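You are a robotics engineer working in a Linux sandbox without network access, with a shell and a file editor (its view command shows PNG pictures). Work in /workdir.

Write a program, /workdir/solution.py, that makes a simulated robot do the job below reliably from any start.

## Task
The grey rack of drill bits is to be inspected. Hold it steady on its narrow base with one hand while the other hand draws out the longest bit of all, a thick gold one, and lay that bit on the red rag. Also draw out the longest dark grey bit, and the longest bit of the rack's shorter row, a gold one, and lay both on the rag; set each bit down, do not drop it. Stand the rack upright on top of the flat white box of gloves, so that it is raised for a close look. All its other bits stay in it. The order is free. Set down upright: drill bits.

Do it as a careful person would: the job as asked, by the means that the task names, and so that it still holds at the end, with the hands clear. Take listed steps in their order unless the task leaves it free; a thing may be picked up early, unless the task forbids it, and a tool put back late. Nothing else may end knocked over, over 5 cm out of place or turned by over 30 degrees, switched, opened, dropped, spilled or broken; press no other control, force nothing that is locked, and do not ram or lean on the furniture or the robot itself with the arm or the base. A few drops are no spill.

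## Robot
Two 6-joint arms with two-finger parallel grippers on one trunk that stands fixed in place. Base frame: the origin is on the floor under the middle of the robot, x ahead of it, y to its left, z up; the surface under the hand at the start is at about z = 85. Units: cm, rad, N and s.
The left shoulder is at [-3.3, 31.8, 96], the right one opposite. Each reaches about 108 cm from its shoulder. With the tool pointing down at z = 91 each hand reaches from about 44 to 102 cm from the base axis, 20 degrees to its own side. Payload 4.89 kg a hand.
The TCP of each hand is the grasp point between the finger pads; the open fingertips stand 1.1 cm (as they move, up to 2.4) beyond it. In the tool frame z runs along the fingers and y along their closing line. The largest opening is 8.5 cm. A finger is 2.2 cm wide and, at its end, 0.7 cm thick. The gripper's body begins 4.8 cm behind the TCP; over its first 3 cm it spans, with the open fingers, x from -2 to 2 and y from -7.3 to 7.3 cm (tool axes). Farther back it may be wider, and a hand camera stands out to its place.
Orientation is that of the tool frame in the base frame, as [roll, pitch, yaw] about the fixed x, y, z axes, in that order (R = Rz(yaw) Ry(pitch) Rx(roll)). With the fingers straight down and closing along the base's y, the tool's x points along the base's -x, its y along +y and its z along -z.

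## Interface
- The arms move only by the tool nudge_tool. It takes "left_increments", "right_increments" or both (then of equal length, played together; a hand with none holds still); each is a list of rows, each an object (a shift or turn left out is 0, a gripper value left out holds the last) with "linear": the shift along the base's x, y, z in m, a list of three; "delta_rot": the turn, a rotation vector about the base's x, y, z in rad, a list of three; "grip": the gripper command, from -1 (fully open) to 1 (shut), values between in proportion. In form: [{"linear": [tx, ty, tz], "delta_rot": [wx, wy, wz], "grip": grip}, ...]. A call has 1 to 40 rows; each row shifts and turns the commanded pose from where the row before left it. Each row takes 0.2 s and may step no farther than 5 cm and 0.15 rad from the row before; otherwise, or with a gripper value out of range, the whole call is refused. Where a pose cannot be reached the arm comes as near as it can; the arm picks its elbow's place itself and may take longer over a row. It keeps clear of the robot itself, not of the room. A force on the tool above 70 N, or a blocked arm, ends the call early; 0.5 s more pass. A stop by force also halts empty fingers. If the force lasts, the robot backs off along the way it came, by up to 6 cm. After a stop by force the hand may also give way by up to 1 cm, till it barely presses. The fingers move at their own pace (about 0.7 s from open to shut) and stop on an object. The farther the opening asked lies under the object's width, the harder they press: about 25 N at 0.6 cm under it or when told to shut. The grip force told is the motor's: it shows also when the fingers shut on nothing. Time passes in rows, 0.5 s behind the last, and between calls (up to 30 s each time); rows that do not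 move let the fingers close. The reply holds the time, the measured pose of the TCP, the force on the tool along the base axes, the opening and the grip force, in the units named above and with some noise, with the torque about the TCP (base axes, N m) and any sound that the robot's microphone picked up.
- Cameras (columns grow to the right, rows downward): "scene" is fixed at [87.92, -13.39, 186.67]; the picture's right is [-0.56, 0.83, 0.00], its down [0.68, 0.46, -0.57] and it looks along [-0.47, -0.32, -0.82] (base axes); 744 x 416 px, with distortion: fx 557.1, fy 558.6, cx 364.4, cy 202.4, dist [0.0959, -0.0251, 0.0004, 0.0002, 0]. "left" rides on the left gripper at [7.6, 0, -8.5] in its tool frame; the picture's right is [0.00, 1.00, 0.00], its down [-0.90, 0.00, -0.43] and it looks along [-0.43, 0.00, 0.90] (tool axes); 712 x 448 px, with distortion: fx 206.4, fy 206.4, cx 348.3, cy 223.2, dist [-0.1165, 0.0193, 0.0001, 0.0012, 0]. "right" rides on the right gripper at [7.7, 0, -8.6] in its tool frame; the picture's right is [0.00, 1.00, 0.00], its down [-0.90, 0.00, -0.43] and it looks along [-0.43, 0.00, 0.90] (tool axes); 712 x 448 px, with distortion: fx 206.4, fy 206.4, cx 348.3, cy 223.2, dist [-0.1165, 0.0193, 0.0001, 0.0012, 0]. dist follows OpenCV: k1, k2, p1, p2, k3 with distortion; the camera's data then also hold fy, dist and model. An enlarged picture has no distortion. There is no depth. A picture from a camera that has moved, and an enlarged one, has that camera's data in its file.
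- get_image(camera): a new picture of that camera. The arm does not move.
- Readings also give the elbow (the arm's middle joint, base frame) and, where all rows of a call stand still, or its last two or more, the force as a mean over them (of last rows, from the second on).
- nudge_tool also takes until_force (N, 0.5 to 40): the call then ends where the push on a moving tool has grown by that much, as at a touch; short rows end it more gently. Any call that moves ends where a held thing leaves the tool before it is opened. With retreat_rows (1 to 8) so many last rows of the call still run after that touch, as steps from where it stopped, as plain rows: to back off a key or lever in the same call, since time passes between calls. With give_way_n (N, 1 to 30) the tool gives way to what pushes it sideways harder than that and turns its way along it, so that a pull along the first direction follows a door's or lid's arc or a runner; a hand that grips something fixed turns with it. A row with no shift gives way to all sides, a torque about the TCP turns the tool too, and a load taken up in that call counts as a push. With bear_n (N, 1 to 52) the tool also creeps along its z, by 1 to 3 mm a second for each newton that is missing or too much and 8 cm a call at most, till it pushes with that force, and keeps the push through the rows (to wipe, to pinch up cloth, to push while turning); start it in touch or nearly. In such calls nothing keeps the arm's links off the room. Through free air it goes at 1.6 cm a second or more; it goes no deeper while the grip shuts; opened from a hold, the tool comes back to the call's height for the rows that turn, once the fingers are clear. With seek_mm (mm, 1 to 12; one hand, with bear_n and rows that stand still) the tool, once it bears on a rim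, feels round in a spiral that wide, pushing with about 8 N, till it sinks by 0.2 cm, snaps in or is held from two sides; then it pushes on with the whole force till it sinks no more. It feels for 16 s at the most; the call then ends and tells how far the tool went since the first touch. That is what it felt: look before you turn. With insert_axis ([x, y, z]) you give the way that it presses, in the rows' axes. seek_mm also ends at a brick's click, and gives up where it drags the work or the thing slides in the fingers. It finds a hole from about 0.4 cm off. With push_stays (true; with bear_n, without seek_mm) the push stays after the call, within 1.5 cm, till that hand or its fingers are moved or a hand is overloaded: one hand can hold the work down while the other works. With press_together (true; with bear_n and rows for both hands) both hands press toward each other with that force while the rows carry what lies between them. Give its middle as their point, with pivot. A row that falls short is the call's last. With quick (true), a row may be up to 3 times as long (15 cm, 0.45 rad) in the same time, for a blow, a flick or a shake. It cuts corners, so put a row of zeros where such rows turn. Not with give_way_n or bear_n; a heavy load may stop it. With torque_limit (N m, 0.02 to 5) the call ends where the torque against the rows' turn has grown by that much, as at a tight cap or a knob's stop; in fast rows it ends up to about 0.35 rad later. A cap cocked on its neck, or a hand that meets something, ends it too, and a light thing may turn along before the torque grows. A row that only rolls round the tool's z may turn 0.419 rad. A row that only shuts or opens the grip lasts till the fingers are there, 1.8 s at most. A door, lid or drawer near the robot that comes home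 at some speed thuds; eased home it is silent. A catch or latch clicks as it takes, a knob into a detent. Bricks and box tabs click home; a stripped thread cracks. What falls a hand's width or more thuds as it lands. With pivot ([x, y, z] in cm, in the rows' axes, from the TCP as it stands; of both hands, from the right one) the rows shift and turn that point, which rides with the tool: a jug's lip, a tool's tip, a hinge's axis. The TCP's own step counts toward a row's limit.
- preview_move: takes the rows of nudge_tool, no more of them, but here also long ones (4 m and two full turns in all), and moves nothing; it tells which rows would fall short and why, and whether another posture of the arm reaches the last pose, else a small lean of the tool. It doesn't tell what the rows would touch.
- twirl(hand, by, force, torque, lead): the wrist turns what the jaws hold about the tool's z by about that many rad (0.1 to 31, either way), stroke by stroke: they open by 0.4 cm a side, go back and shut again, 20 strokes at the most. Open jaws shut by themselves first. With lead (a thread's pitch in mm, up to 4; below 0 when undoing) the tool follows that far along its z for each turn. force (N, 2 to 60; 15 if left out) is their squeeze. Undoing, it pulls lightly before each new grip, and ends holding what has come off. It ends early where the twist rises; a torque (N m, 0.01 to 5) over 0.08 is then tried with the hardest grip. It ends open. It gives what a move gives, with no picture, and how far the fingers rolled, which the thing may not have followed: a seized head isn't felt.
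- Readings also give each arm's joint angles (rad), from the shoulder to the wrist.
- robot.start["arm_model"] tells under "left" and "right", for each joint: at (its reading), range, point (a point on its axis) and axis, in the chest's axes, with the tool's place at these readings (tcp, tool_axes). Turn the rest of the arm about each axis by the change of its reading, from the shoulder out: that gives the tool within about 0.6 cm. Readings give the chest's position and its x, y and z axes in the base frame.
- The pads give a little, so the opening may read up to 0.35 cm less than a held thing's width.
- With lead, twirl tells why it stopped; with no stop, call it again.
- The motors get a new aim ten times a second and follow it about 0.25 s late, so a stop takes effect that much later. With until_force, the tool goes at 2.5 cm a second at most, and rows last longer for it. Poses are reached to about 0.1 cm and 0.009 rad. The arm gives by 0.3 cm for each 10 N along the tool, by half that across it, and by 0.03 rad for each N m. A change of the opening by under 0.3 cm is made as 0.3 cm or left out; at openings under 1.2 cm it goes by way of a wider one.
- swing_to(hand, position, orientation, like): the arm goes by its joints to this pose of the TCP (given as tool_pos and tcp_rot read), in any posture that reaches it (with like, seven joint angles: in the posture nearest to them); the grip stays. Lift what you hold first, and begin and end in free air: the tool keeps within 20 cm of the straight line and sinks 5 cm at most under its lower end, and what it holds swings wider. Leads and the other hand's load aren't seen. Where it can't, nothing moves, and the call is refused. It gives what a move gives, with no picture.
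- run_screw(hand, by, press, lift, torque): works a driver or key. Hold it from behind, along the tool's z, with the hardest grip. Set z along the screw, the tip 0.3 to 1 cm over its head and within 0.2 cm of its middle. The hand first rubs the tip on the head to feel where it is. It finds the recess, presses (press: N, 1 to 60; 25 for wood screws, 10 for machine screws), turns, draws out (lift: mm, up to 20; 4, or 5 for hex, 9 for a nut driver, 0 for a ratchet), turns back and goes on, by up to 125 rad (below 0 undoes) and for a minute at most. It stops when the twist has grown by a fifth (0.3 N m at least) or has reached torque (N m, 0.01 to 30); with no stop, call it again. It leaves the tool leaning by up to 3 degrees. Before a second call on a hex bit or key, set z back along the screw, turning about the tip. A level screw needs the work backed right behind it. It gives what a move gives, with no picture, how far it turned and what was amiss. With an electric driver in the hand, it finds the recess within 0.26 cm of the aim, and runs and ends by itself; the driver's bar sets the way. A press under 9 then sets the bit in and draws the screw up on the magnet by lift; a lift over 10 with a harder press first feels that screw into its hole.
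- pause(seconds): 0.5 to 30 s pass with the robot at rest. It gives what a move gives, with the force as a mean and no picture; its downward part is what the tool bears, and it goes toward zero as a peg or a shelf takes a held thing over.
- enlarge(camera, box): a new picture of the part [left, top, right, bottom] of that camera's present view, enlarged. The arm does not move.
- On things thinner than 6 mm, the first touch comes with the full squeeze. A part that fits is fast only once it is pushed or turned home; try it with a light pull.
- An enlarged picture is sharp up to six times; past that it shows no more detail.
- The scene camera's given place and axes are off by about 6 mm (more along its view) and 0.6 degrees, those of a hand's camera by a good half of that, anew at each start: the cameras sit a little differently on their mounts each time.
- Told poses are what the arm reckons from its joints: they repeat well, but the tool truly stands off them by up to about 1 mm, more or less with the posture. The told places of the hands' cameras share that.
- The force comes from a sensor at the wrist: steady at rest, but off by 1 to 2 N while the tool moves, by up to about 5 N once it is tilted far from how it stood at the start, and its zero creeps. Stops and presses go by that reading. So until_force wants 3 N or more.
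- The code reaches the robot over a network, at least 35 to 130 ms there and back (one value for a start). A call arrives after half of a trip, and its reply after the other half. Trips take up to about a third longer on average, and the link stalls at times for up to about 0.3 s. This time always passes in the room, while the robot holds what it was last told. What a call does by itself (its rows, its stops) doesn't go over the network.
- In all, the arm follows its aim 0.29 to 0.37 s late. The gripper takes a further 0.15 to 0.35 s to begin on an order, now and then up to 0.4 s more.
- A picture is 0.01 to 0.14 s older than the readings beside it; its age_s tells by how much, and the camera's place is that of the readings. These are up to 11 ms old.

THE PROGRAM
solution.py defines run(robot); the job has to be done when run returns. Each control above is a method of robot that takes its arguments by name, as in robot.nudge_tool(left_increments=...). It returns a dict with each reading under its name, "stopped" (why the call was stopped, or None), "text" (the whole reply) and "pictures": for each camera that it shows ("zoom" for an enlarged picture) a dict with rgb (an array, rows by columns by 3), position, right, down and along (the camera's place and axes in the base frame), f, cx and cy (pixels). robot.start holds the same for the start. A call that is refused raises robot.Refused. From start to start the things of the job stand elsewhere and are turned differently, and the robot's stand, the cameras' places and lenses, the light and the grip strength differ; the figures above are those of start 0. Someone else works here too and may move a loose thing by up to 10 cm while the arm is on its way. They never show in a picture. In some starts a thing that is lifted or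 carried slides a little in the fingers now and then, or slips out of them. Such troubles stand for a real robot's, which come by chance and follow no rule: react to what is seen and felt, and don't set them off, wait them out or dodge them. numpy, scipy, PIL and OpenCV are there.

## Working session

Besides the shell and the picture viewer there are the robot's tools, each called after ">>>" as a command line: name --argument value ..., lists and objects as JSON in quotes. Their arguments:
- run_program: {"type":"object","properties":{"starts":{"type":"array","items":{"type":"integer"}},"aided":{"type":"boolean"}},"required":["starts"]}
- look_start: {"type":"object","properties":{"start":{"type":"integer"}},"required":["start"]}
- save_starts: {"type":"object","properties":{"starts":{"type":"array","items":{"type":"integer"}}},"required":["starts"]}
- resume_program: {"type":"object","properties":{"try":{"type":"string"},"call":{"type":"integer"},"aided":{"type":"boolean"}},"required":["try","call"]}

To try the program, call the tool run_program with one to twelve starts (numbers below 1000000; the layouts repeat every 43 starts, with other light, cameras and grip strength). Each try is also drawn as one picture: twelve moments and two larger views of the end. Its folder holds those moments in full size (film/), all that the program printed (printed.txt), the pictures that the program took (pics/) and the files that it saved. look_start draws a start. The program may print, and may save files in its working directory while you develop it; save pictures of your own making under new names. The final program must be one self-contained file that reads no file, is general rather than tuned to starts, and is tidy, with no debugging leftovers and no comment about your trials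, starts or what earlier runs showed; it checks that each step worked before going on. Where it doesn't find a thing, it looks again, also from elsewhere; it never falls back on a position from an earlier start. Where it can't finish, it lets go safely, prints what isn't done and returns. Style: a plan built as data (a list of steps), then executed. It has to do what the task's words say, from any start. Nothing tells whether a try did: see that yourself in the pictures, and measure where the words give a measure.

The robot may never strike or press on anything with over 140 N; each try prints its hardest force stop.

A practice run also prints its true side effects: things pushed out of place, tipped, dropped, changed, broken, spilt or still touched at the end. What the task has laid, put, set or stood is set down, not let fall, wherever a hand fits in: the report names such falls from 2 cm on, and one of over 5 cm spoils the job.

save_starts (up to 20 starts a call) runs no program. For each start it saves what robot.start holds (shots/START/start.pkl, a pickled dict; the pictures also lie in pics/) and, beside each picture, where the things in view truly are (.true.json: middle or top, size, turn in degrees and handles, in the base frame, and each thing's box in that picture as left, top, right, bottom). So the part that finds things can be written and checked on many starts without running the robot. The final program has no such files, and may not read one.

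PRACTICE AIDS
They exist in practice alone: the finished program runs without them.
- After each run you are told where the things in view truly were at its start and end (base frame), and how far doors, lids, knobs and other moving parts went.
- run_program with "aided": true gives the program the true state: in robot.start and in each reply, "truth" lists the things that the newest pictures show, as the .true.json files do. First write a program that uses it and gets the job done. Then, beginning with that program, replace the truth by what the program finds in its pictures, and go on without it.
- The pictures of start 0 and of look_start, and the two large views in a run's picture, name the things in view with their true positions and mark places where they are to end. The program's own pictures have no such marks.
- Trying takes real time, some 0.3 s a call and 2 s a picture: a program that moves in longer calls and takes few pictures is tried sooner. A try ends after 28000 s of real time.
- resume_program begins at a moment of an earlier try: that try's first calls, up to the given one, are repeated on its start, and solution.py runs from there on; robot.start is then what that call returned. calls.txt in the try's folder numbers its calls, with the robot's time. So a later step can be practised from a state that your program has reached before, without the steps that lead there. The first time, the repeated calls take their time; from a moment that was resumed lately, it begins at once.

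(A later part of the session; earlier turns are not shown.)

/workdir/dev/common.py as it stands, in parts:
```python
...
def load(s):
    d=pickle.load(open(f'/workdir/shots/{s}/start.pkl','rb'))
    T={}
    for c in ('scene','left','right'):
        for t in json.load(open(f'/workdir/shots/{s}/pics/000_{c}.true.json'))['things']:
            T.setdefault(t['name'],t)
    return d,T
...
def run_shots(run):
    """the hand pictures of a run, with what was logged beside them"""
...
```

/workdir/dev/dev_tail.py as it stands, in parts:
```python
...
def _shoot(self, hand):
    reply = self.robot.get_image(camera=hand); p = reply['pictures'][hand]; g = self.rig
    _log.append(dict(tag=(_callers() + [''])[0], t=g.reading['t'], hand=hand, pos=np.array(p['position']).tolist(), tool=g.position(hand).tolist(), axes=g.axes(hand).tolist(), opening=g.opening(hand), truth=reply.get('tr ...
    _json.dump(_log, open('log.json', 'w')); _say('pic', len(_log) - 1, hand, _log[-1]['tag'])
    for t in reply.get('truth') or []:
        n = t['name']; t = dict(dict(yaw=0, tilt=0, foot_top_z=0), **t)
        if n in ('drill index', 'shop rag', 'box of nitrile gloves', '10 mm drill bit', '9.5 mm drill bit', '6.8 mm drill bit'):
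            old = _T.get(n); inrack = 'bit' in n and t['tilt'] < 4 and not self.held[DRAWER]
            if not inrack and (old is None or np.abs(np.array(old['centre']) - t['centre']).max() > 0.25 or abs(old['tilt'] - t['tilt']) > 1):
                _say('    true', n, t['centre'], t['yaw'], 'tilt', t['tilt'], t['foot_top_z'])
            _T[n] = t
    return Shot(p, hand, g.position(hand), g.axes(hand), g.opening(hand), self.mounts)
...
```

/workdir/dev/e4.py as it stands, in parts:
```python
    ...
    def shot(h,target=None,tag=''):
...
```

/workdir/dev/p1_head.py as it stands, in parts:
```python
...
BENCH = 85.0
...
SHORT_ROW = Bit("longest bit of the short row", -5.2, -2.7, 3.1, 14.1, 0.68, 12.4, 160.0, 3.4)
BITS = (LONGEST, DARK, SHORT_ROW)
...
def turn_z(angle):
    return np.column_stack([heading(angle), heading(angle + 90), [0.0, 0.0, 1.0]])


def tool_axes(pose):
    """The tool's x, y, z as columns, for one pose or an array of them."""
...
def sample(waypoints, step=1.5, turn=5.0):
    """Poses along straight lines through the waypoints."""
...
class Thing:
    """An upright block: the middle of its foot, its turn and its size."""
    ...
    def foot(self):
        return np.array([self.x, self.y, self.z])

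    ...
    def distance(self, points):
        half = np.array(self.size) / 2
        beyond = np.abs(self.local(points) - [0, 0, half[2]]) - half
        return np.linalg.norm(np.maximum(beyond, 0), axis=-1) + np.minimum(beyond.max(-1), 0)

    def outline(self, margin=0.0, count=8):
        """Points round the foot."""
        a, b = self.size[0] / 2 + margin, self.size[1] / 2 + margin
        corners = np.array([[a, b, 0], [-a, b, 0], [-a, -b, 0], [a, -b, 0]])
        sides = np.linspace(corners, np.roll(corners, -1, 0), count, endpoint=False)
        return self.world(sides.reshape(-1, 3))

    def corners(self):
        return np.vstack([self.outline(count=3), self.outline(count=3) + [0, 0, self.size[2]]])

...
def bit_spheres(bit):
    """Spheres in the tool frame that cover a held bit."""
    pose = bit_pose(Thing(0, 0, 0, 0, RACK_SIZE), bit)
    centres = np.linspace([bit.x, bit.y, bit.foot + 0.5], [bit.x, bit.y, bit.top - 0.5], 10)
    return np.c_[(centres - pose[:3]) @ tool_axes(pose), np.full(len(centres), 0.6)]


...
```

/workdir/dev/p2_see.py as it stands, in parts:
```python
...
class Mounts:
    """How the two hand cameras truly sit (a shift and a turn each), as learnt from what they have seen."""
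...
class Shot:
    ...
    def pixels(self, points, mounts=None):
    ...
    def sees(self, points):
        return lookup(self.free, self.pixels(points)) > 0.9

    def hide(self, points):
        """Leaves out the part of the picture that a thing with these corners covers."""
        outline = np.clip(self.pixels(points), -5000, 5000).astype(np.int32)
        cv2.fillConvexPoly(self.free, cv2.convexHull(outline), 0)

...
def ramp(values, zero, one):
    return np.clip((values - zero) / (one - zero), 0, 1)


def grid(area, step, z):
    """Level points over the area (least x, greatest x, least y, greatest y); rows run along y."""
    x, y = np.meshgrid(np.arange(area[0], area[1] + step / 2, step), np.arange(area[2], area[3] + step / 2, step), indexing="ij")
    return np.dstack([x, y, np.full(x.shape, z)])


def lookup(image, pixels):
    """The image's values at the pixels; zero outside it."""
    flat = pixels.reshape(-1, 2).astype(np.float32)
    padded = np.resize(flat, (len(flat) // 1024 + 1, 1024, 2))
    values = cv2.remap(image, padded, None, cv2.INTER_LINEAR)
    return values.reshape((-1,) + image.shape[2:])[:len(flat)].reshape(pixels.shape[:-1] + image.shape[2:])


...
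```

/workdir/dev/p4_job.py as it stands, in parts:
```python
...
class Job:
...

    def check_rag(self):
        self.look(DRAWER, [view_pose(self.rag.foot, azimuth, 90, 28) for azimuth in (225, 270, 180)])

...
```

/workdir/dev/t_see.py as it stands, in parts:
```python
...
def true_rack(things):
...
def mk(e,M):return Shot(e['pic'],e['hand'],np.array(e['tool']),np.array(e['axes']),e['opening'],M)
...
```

View /workdir/dev/out/z.png

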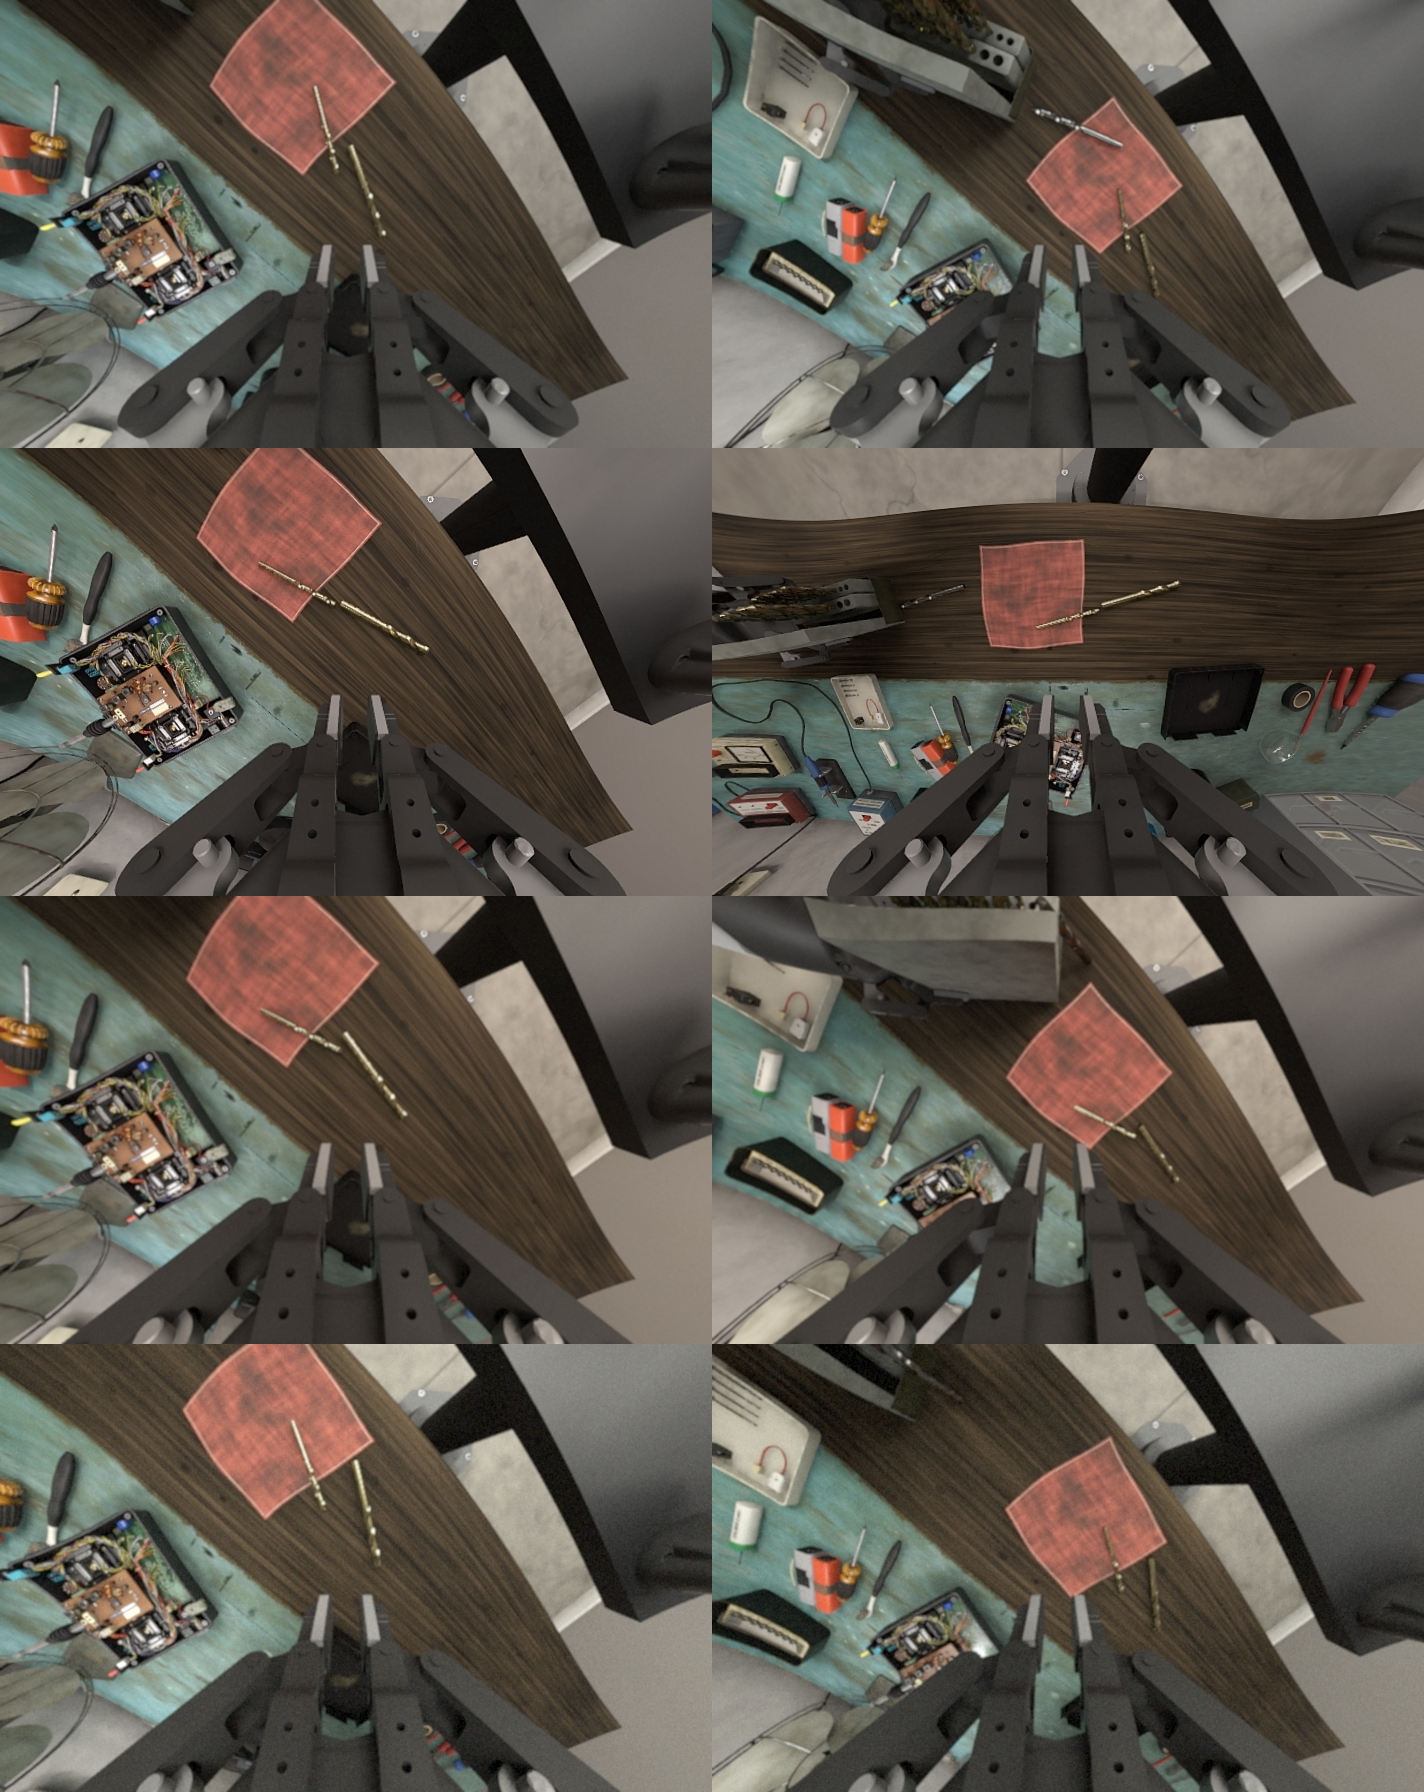

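```bash
cd /workdir/dev && cat > t_low.py <<'E'
from t_see import *
import glob,re
for D in sorted(glob.glob('/workdir/runs/'+sys.argv[1])):
    prev=None;k=-1;low={}
    for line in open(D+'/log.txt'):
        m=re.match(r'[\d.]+\s+l (\S*) (\d+) \[([^\]]*)\]',line)
        if not m:continue
        p=np.array(m[3].split(),float)
        if m[1].startswith('pinch/draw'):k+=1;held=True
        if m[1].startswith('leave'):held=False
        if k>=0 and k<3 and held and prev is not None and abs(p[4]-prev[4])>5:
            P=sample([prev,p],0.5,2);s=bit_spheres(BITS[k]);c=P[:,None,:3]+np.einsum('nij,kj->nki',tool_axes(P),s[:,:3])
            i=np.unravel_index(c[...,2].argmin(),c.shape[:2])
            low[k]=min(low.get(k,(9,)),(round(c[...,2].min()-.5-85,1),c[i][:2].round().tolist()))
        prev=p
    print(os.path.basename(D),low)
E
python3 t_low.py '015*'; python3 t_low.py '014*'; grep "true shop" ../runs/015_start125/log.txt
```

```text
015_start125 {0: (np.float64(0.1), [40.0, -7.0]), 2: (np.float64(0.6), [40.0, -12.0])}
015_start14 {0: (np.float64(0.1), [37.0, -13.0]), 2: (np.float64(2.0), [50.0, -8.0])}
015_start23 {0: (np.float64(0.1), [39.0, -20.0]), 2: (np.float64(0.7), [40.0, -25.0])}
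015_start66 {0: (np.float64(0.2), [39.0, -23.0]), 2: (np.float64(0.7), [42.0, -29.0])}
014_start119 {0: (np.float64(0.8), [43.0, -22.0]), 1: (np.float64(1.0), [45.0, -24.0]), 2: (np.float64(1.5), [42.0, -22.0])}
014_start163 {0: (np.float64(0.9), [38.0, -17.0]), 1: (np.float64(0.9), [40.0, -19.0]), 2: (np.float64(1.5), [37.0, -17.0])}
014_start207 {0: (np.float64(0.9), [38.0, -17.0]), 1: (np.float64(0.9), [40.0, -19.0]), 2: (np.float64(1.5), [38.0, -17.0])}
014_start251 {0: (np.float64(0.9), [35.0, -16.0]), 1: (np.float64(0.9), [37.0, -18.0]), 2: (np.float64(1.5), [34.0, -16.0])}
014_start295 {}
014_start32 {0: (np.float64(0.8), [38.0, -17.0]), 1: (np.float64(1.0), [40.0, -19.0]), 2: (np.float64(1.5), [37.0, -17.0])}
014_start339 {0: (np.float64(0.9), [35.0, -21.0]), 1: (np.float64(0.9), [37.0, -23.0]), 2: (np.float64(1.5), [34.0, -21.0])}
014_start383 {0: (np.float64(0.9), [40.0, -16.0]), 1: (np.float64(0.9), [42.0, -18.0]), 2: (np.float64(1.5), [39.0, -15.0])}
014_start427 {0: (np.float64(0.9), [43.0, -22.0]), 1: (np.float64(0.9), [45.0, -24.0]), 2: (np.float64(1.5), [42.0, -22.0])}
014_start471 {0: (np.float64(0.8), [43.0, -27.0]), 1: (np.float64(0.9), [45.0, -29.0]), 2: (np.float64(1.5), [42.0, -27.0])}
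4.5     true shop rag [48.3, -14.2, 85.1] 0 tilt 0 0
119.5     true shop rag [46.9, -12.8, 85.1] 0 tilt 0 0
```

```bash
cd /workdir/dev; ./r <<'E'
from t_see import *
rows=[]
for r,i,y in (('015_start125',2,-14),('015_start66',3,-24),('015_start14',2,-14),('015_start23',2,-20)):
    e=[e for e in run_shots(r) if e['tag']==''][i]; s=mk(e,Mounts())
    G=grid((34,62,y-28,y+24),0.15,85.5); T=lookup(s.tone,s.pixels(G)); T=T-np.median(T.reshape(-1,3),0)
    g=lambda a,k:np.dstack([np.clip(128+k*a,0,255)]*3)
    rows.append(np.hstack([np.clip(lookup(s.rgb,s.pixels(G))*1.6,0,255),g(T[...,0],400),g(T[...,1],400),g(T[...,2],110)]))
cv2.imwrite('out/z.png',np.vstack(rows).astype('u1')[...,::-1])
E
```

```text
(no output)
```

View /workdir/dev/out/z.png

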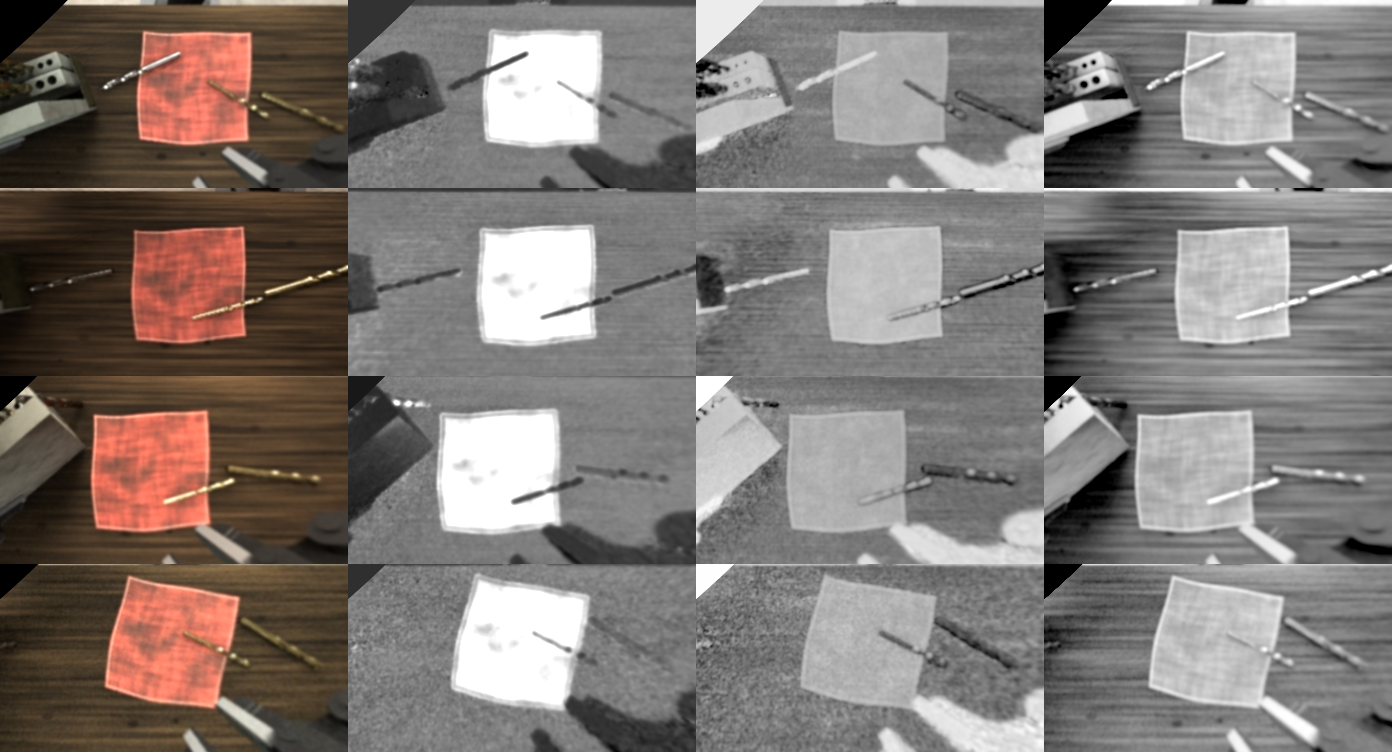

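```bash
cd /workdir/dev && cat >> p2_see.py <<'E'


def find_lying(shot, bit, area, others):
    """Finds a bit lying in the area, away from the others: a bar less red or less blue than its ground. Returns it and a score."""
    ground = grid(area, 0.2, BENCH + 0.5)
    tone = np.clip(128 + 150 * lookup(shot.tone, shot.pixels(ground)), 0, 255).astype(np.uint8)
    valley = (cv2.medianBlur(tone, 17).astype(np.float32) - tone)[..., :2].max(-1) / 150
    marks = ramp(valley, 0.02, 0.1) * shot.sees(ground)
    for other in others:
        marks *= other.distance(ground) > 0.6
    size, offsets = (bit.top - bit.foot, bit.thick, bit.thick), grid((-8, 8, -8, 8), 0.2, 0.0)
    best = None, 0.0
    for yaw in range(0, 180, 2):
        along, across, _ = np.abs(offsets @ turn_z(yaw)).transpose(2, 0, 1)
        bar, ring = (ramp(along - size[0] / 2, margin + 0.1, margin - 0.1) * ramp(across - size[1] / 2, margin + 0.1, margin - 0.1)
                     for margin in (-0.1, 0.9))
        kernel = bar / bar.sum() - (ring - bar) / (ring - bar).sum()
        scores = cv2.filter2D(marks, -1, kernel, borderType=cv2.BORDER_CONSTANT)
        if scores.max() > best[1]:
            best = Thing(*ground.reshape(-1, 3)[np.argmax(scores), :2], BENCH, yaw, size), scores.max()
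    return best
E
cat > t_lying.py <<'E'
from t_see import *
import glob
N=dict(zip(BITS,('10','9.5','6.8')));R=[]
runs=[os.path.basename(p) for p in sorted(glob.glob('/workdir/runs/01[1235]_*'))]
for r in runs[int(sys.argv[1])::2]:
    S=run_shots(r); d,T0=load(int(r.split('start')[1])%43); rx,ry=T0['shop rag']['centre'][:2]; rack=None; K={}
    for i,e in enumerate(S):
        rack=true_rack(e['truth']) or rack
        K.update({t['name']:t for t in e['truth']})
        if e['tag'] not in('lay','check_rag',''):continue
        L={b:K[n+' mm drill bit'] for b,n in N.items() if n+' mm drill bit' in K}
        L={b:t for b,t in L.items() if t['tilt']>80}
        if not L or any(t['centre'][2]>86.5 for t in L.values()):continue
        s=mk(e,Mounts()); s.hide(replace(rack,size=(16,11,17.6)).corners())
        area=(rx-13.5,rx+14,ry-30,ry+30)
        TH={b:Thing(*t['centre'][:2],85,t['yaw'],(b.top-b.foot,b.thick,b.thick)) for b,t in L.items()}
        # the true yaw is not the axis: take the axis from a first detection near the true middle
        F={}
        for b,t in TH.items():
            F[b]=find_lying(s,b,(t.x-8,t.x+8,t.y-8,t.y+8),[])[0] if 0 else None
        found=[]
        for b in sorted(L,key=lambda b:-b.thick):
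            f,sc=find_lying(s,b,area,found)
            dist=min(np.hypot(f.x-t.x,f.y-t.y) for t in TH.values())
            vis=s.sees(TH[b].foot[None])[0]
            R.append((r,i,e['tag'],1,round(float(sc),2),round(dist,1))); found.append(f)
        t0=time.time();f,sc=find_lying(s,SHORT_ROW,area,found); R.append((r,i,e['tag'],0,round(float(sc),2),round(time.time()-t0,1)))
pickle.dump(R,open(f'out/ly{sys.argv[1]}.pkl','wb'))
E
(python3 t_lying.py 0 & python3 t_lying.py 1; wait); cat > t_ly2.py <<'E'
import pickle,numpy as np
R=pickle.load(open('out/ly0.pkl','rb'))+pickle.load(open('out/ly1.pkl','rb'))
for tag in('lay','check_rag',''):
    for k in(1,0):
        A=np.array([r[4:] for r in R if r[2]==tag and r[3]==k]);print(repr(tag),k,len(A),np.percentile(A[:,0],[0,2,10,50,98,100]).round(2),np.percentile(A[:,1],[50,95,100]))
print([r for r in R if r[3] and (r[4]<.4 or r[5]>1.2)][:40])
print([r for r in R if not r[3] and r[4]>.25][:30])
E
python3 t_ly2.py
```

```text
'lay' 1 174 [0.55 0.57 0.62 0.75 0.83 0.83] [0.4 1.3 2.1]
'lay' 0 87 [0.17 0.17 0.18 0.23 0.47 0.54] [0.2 0.2 0.2]
'check_rag' 1 87 [0.55 0.57 0.58 0.72 0.82 0.82] [0.6 2.3 2.6]
'check_rag' 0 29 [0.21 0.22 0.23 0.26 0.34 0.35] [0.2 0.2 0.2]
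'' 1 55 [0.21 0.26 0.46 0.61 0.75 0.8 ] [1.3  2.16 9.2 ]
'' 0 23 [0.17 0.19 0.24 0.3  0.7  0.7 ] [0.2 0.2 0.2]
[('011_start10', 16, 'check_rag', 1, 0.6, np.float64(2.1)), ('011_start3', 16, 'check_rag', 1, 0.58, np.float64(2.3)), ('011_start6', 16, 'check_rag', 1, 0.59, np.float64(2.0)), ('011_start8', 19, 'check_rag', 1, 0.6, np.float64(1.6)), ('012_start13', 16, 'check_rag', 1, 0.59, np.float64(2.3)), ('012_start15', 14, 'lay', 1, 0.67, np.float64(1.3)), ('012_start15', 18, 'check_rag', 1, 0.57, np.float64(2.5)), ('012_start17', 13, 'lay', 1, 0.65, np.float64(1.4)), ('012_start17', 17, 'check_rag', 1, 0.6, np.float64(2.4)), ('012_start19', 16, 'check_rag', 1, 0.59, np.float64(2.1)), ('013_start21', 16, 'check_rag', 1, 0.6, np.float64(1.7)), ('013_start23', 9, 'lay', 1, 0.66, np.float64(1.3)), ('013_start23', 13, 'check_rag', 1, 0.56, np.float64(2.3)), ('013_start25', 15, 'lay', 1, 0.57, np.float64(2.1)), ('013_start25', 16, 'check_rag', 1, 0.57, np.float64(2.1)), ('013_start27', 16, 'check_rag', 1, 0.58, np.float64(2.3)), ('013_start29', 16, 'check_rag', 1, 0.6, np.float64(1.4)), ('013_start31', 16, 'check_rag', 1, 0.59, np.float64(1.7)), ('015_start125', 10, '', 1, 0.64, np.float64(1.3)), ('015_start125', 10, '', 1, 0.54, np.float64(1.8)), ('015_start125', 12, '', 1, 0.55, np.float64(1.3)), ('015_start125', 13, '', 1, 0.47, np.float64(1.4)), ('015_start125', 14, '', 1, 0.4, np.float64(2.0)), ('015_start125', 15, '', 1, 0.32, np.float64(1.9)), ('015_start23', 11, '', 1, 0.58, np.float64(1.7)), ('015_start23', 12, '', 1, 0.53, np.float64(2.1)), ('015_start23', 13, '', 1, 0.64, np.float64(1.4)), ('015_start23', 14, '', 1, 0.61, np.float64(1.3)), ('015_start23', 14, '', 1, 0.49, np.float64(1.3)), ('015_start23', 15, '', 1, 0.61, np.float64(1.3)), ('015_start23', 15, '', 1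, 0.45, np.float64(2.3)), ('015_start23', 16, '', 1, 0.51, np.float64(1.8)), ('011_start2', 16, 'check_rag', 1, 0.59, np.float64(1.6)), ('011_start4', 16, 'check_rag', 1, 0.6, np.float64(1.7)), ('011_start7', 9, 'lay', 1, 0.69, np.float64(1.3)), ('011_start7', 13, 'lay', 1, 0.63, np.float64(1.6)), ('011_start7', 17, 'check_rag', 1, 0.58, np.float64(2.5)), ('011_start9', 16, 'check_rag', 1, 0.59, np.float64(1.5)), ('012_start12', 16, 'check_rag', 1, 0.59, np.float64(1.7)), ('012_start14', 12, 'lay', 1, 0.66, np.float64(1.3))]
[('011_start3', 16, 'check_rag', 0, 0.27, 0.2), ('011_start8', 12, 'lay', 0, 0.28, 0.2), ('011_start8', 15, 'lay', 0, 0.3, 0.2), ('011_start8', 18, 'lay', 0, 0.27, 0.2), ('011_start8', 19, 'check_rag', 0, 0.31, 0.2), ('012_start11', 15, 'lay', 0, 0.27, 0.2), ('012_start11', 16, 'check_rag', 0, 0.26, 0.2), ('012_start15', 17, 'lay', 0, 0.29, 0.2), ('012_start15', 18, 'check_rag', 0, 0.26, 0.2), ('012_start17', 13, 'lay', 0, 0.28, 0.2), ('012_start17', 17, 'check_rag', 0, 0.3, 0.2), ('013_start21', 16, 'check_rag', 0, 0.26, 0.2), ('013_start23', 12, 'lay', 0, 0.28, 0.2), ('013_start23', 13, 'check_rag', 0, 0.29, 0.2), ('013_start25', 12, 'lay', 0, 0.26, 0.2), ('013_start25', 16, 'check_rag', 0, 0.27, 0.2), ('013_start27', 16, 'check_rag', 0, 0.29, 0.2), ('013_start31', 9, 'lay', 0, 0.28, 0.2), ('013_start31', 16, 'check_rag', 0, 0.3, 0.2), ('015_start125', 12, '', 0, 0.27, 0.2), ('015_start125', 13, '', 0, 0.27, 0.2), ('015_start125', 14, '', 0, 0.26, 0.2), ('015_start23', 11, '', 0, 0.26, 0.2), ('015_start23', 12, '', 0, 0.3, 0.2), ('015_start23', 14, '', 0, 0.32, 0.2), ('015_start23', 15, '', 0, 0.49, 0.2), ('011_start7', 16, 'lay', 0, 0.27, 0.2), ('011_start7', 17, 'check_rag', 0, 0.26, 0.2), ('011_start9', 12, 'lay', 0, 0.28, 0.2), ('011_start9', 16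, 'check_rag', 0, 0.35, 0.2)]
```

```bash
cd /workdir/dev; cat > t_ly3.py <<'E'
from t_see import *
rows=[]
for r,i in (('012_start15',18),('013_start25',15),('015_start23',15),('015_start125',14),('015_start66',11)):
    e=run_shots(r)[i]; s=mk(e,Mounts()); K={t['name']:t for t in e['truth']}; rx,ry=K['shop rag']['centre'][:2]
    area=(rx-13.5,rx+14,ry-30,ry+30)
    G=grid(area,0.2,85.5); tone=np.clip(128+150*lookup(s.tone,s.pixels(G)),0,255).astype('u1')
    valley=(cv2.medianBlur(tone,17).astype('f4')-tone)[...,:2].max(-1)/150
    im=np.clip(lookup(s.rgb,s.pixels(G))*1.6,0,255).astype('u1'); found=[]
    px=lambda p:(int(round((p[1]-area[2])/.2)),int(round((p[0]-area[0])/.2)))
    im2=im.copy()
    for b,n in zip(BITS,('10','9.5','6.8')):
        f,sc=find_lying(s,b,area,found);found.append(f)
        cv2.polylines(im2,[np.array([px(p) for p in f.outline(.2,1)])],True,(0,255,0),1)
        if n+' mm drill bit' in K:cv2.circle(im2,px(K[n+' mm drill bit']['centre']),2,(0,0,255),-1)
    rows.append(np.hstack([im,im2,np.dstack([ramp(valley,.02,.1)*255]*3).astype('u1')]))
cv2.imwrite('out/z.png',cv2.resize(np.vstack(rows)[...,::-1],None,fx=1.6,fy=1.6))
E
python3 t_ly3.py
```

```text
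(no output)
```

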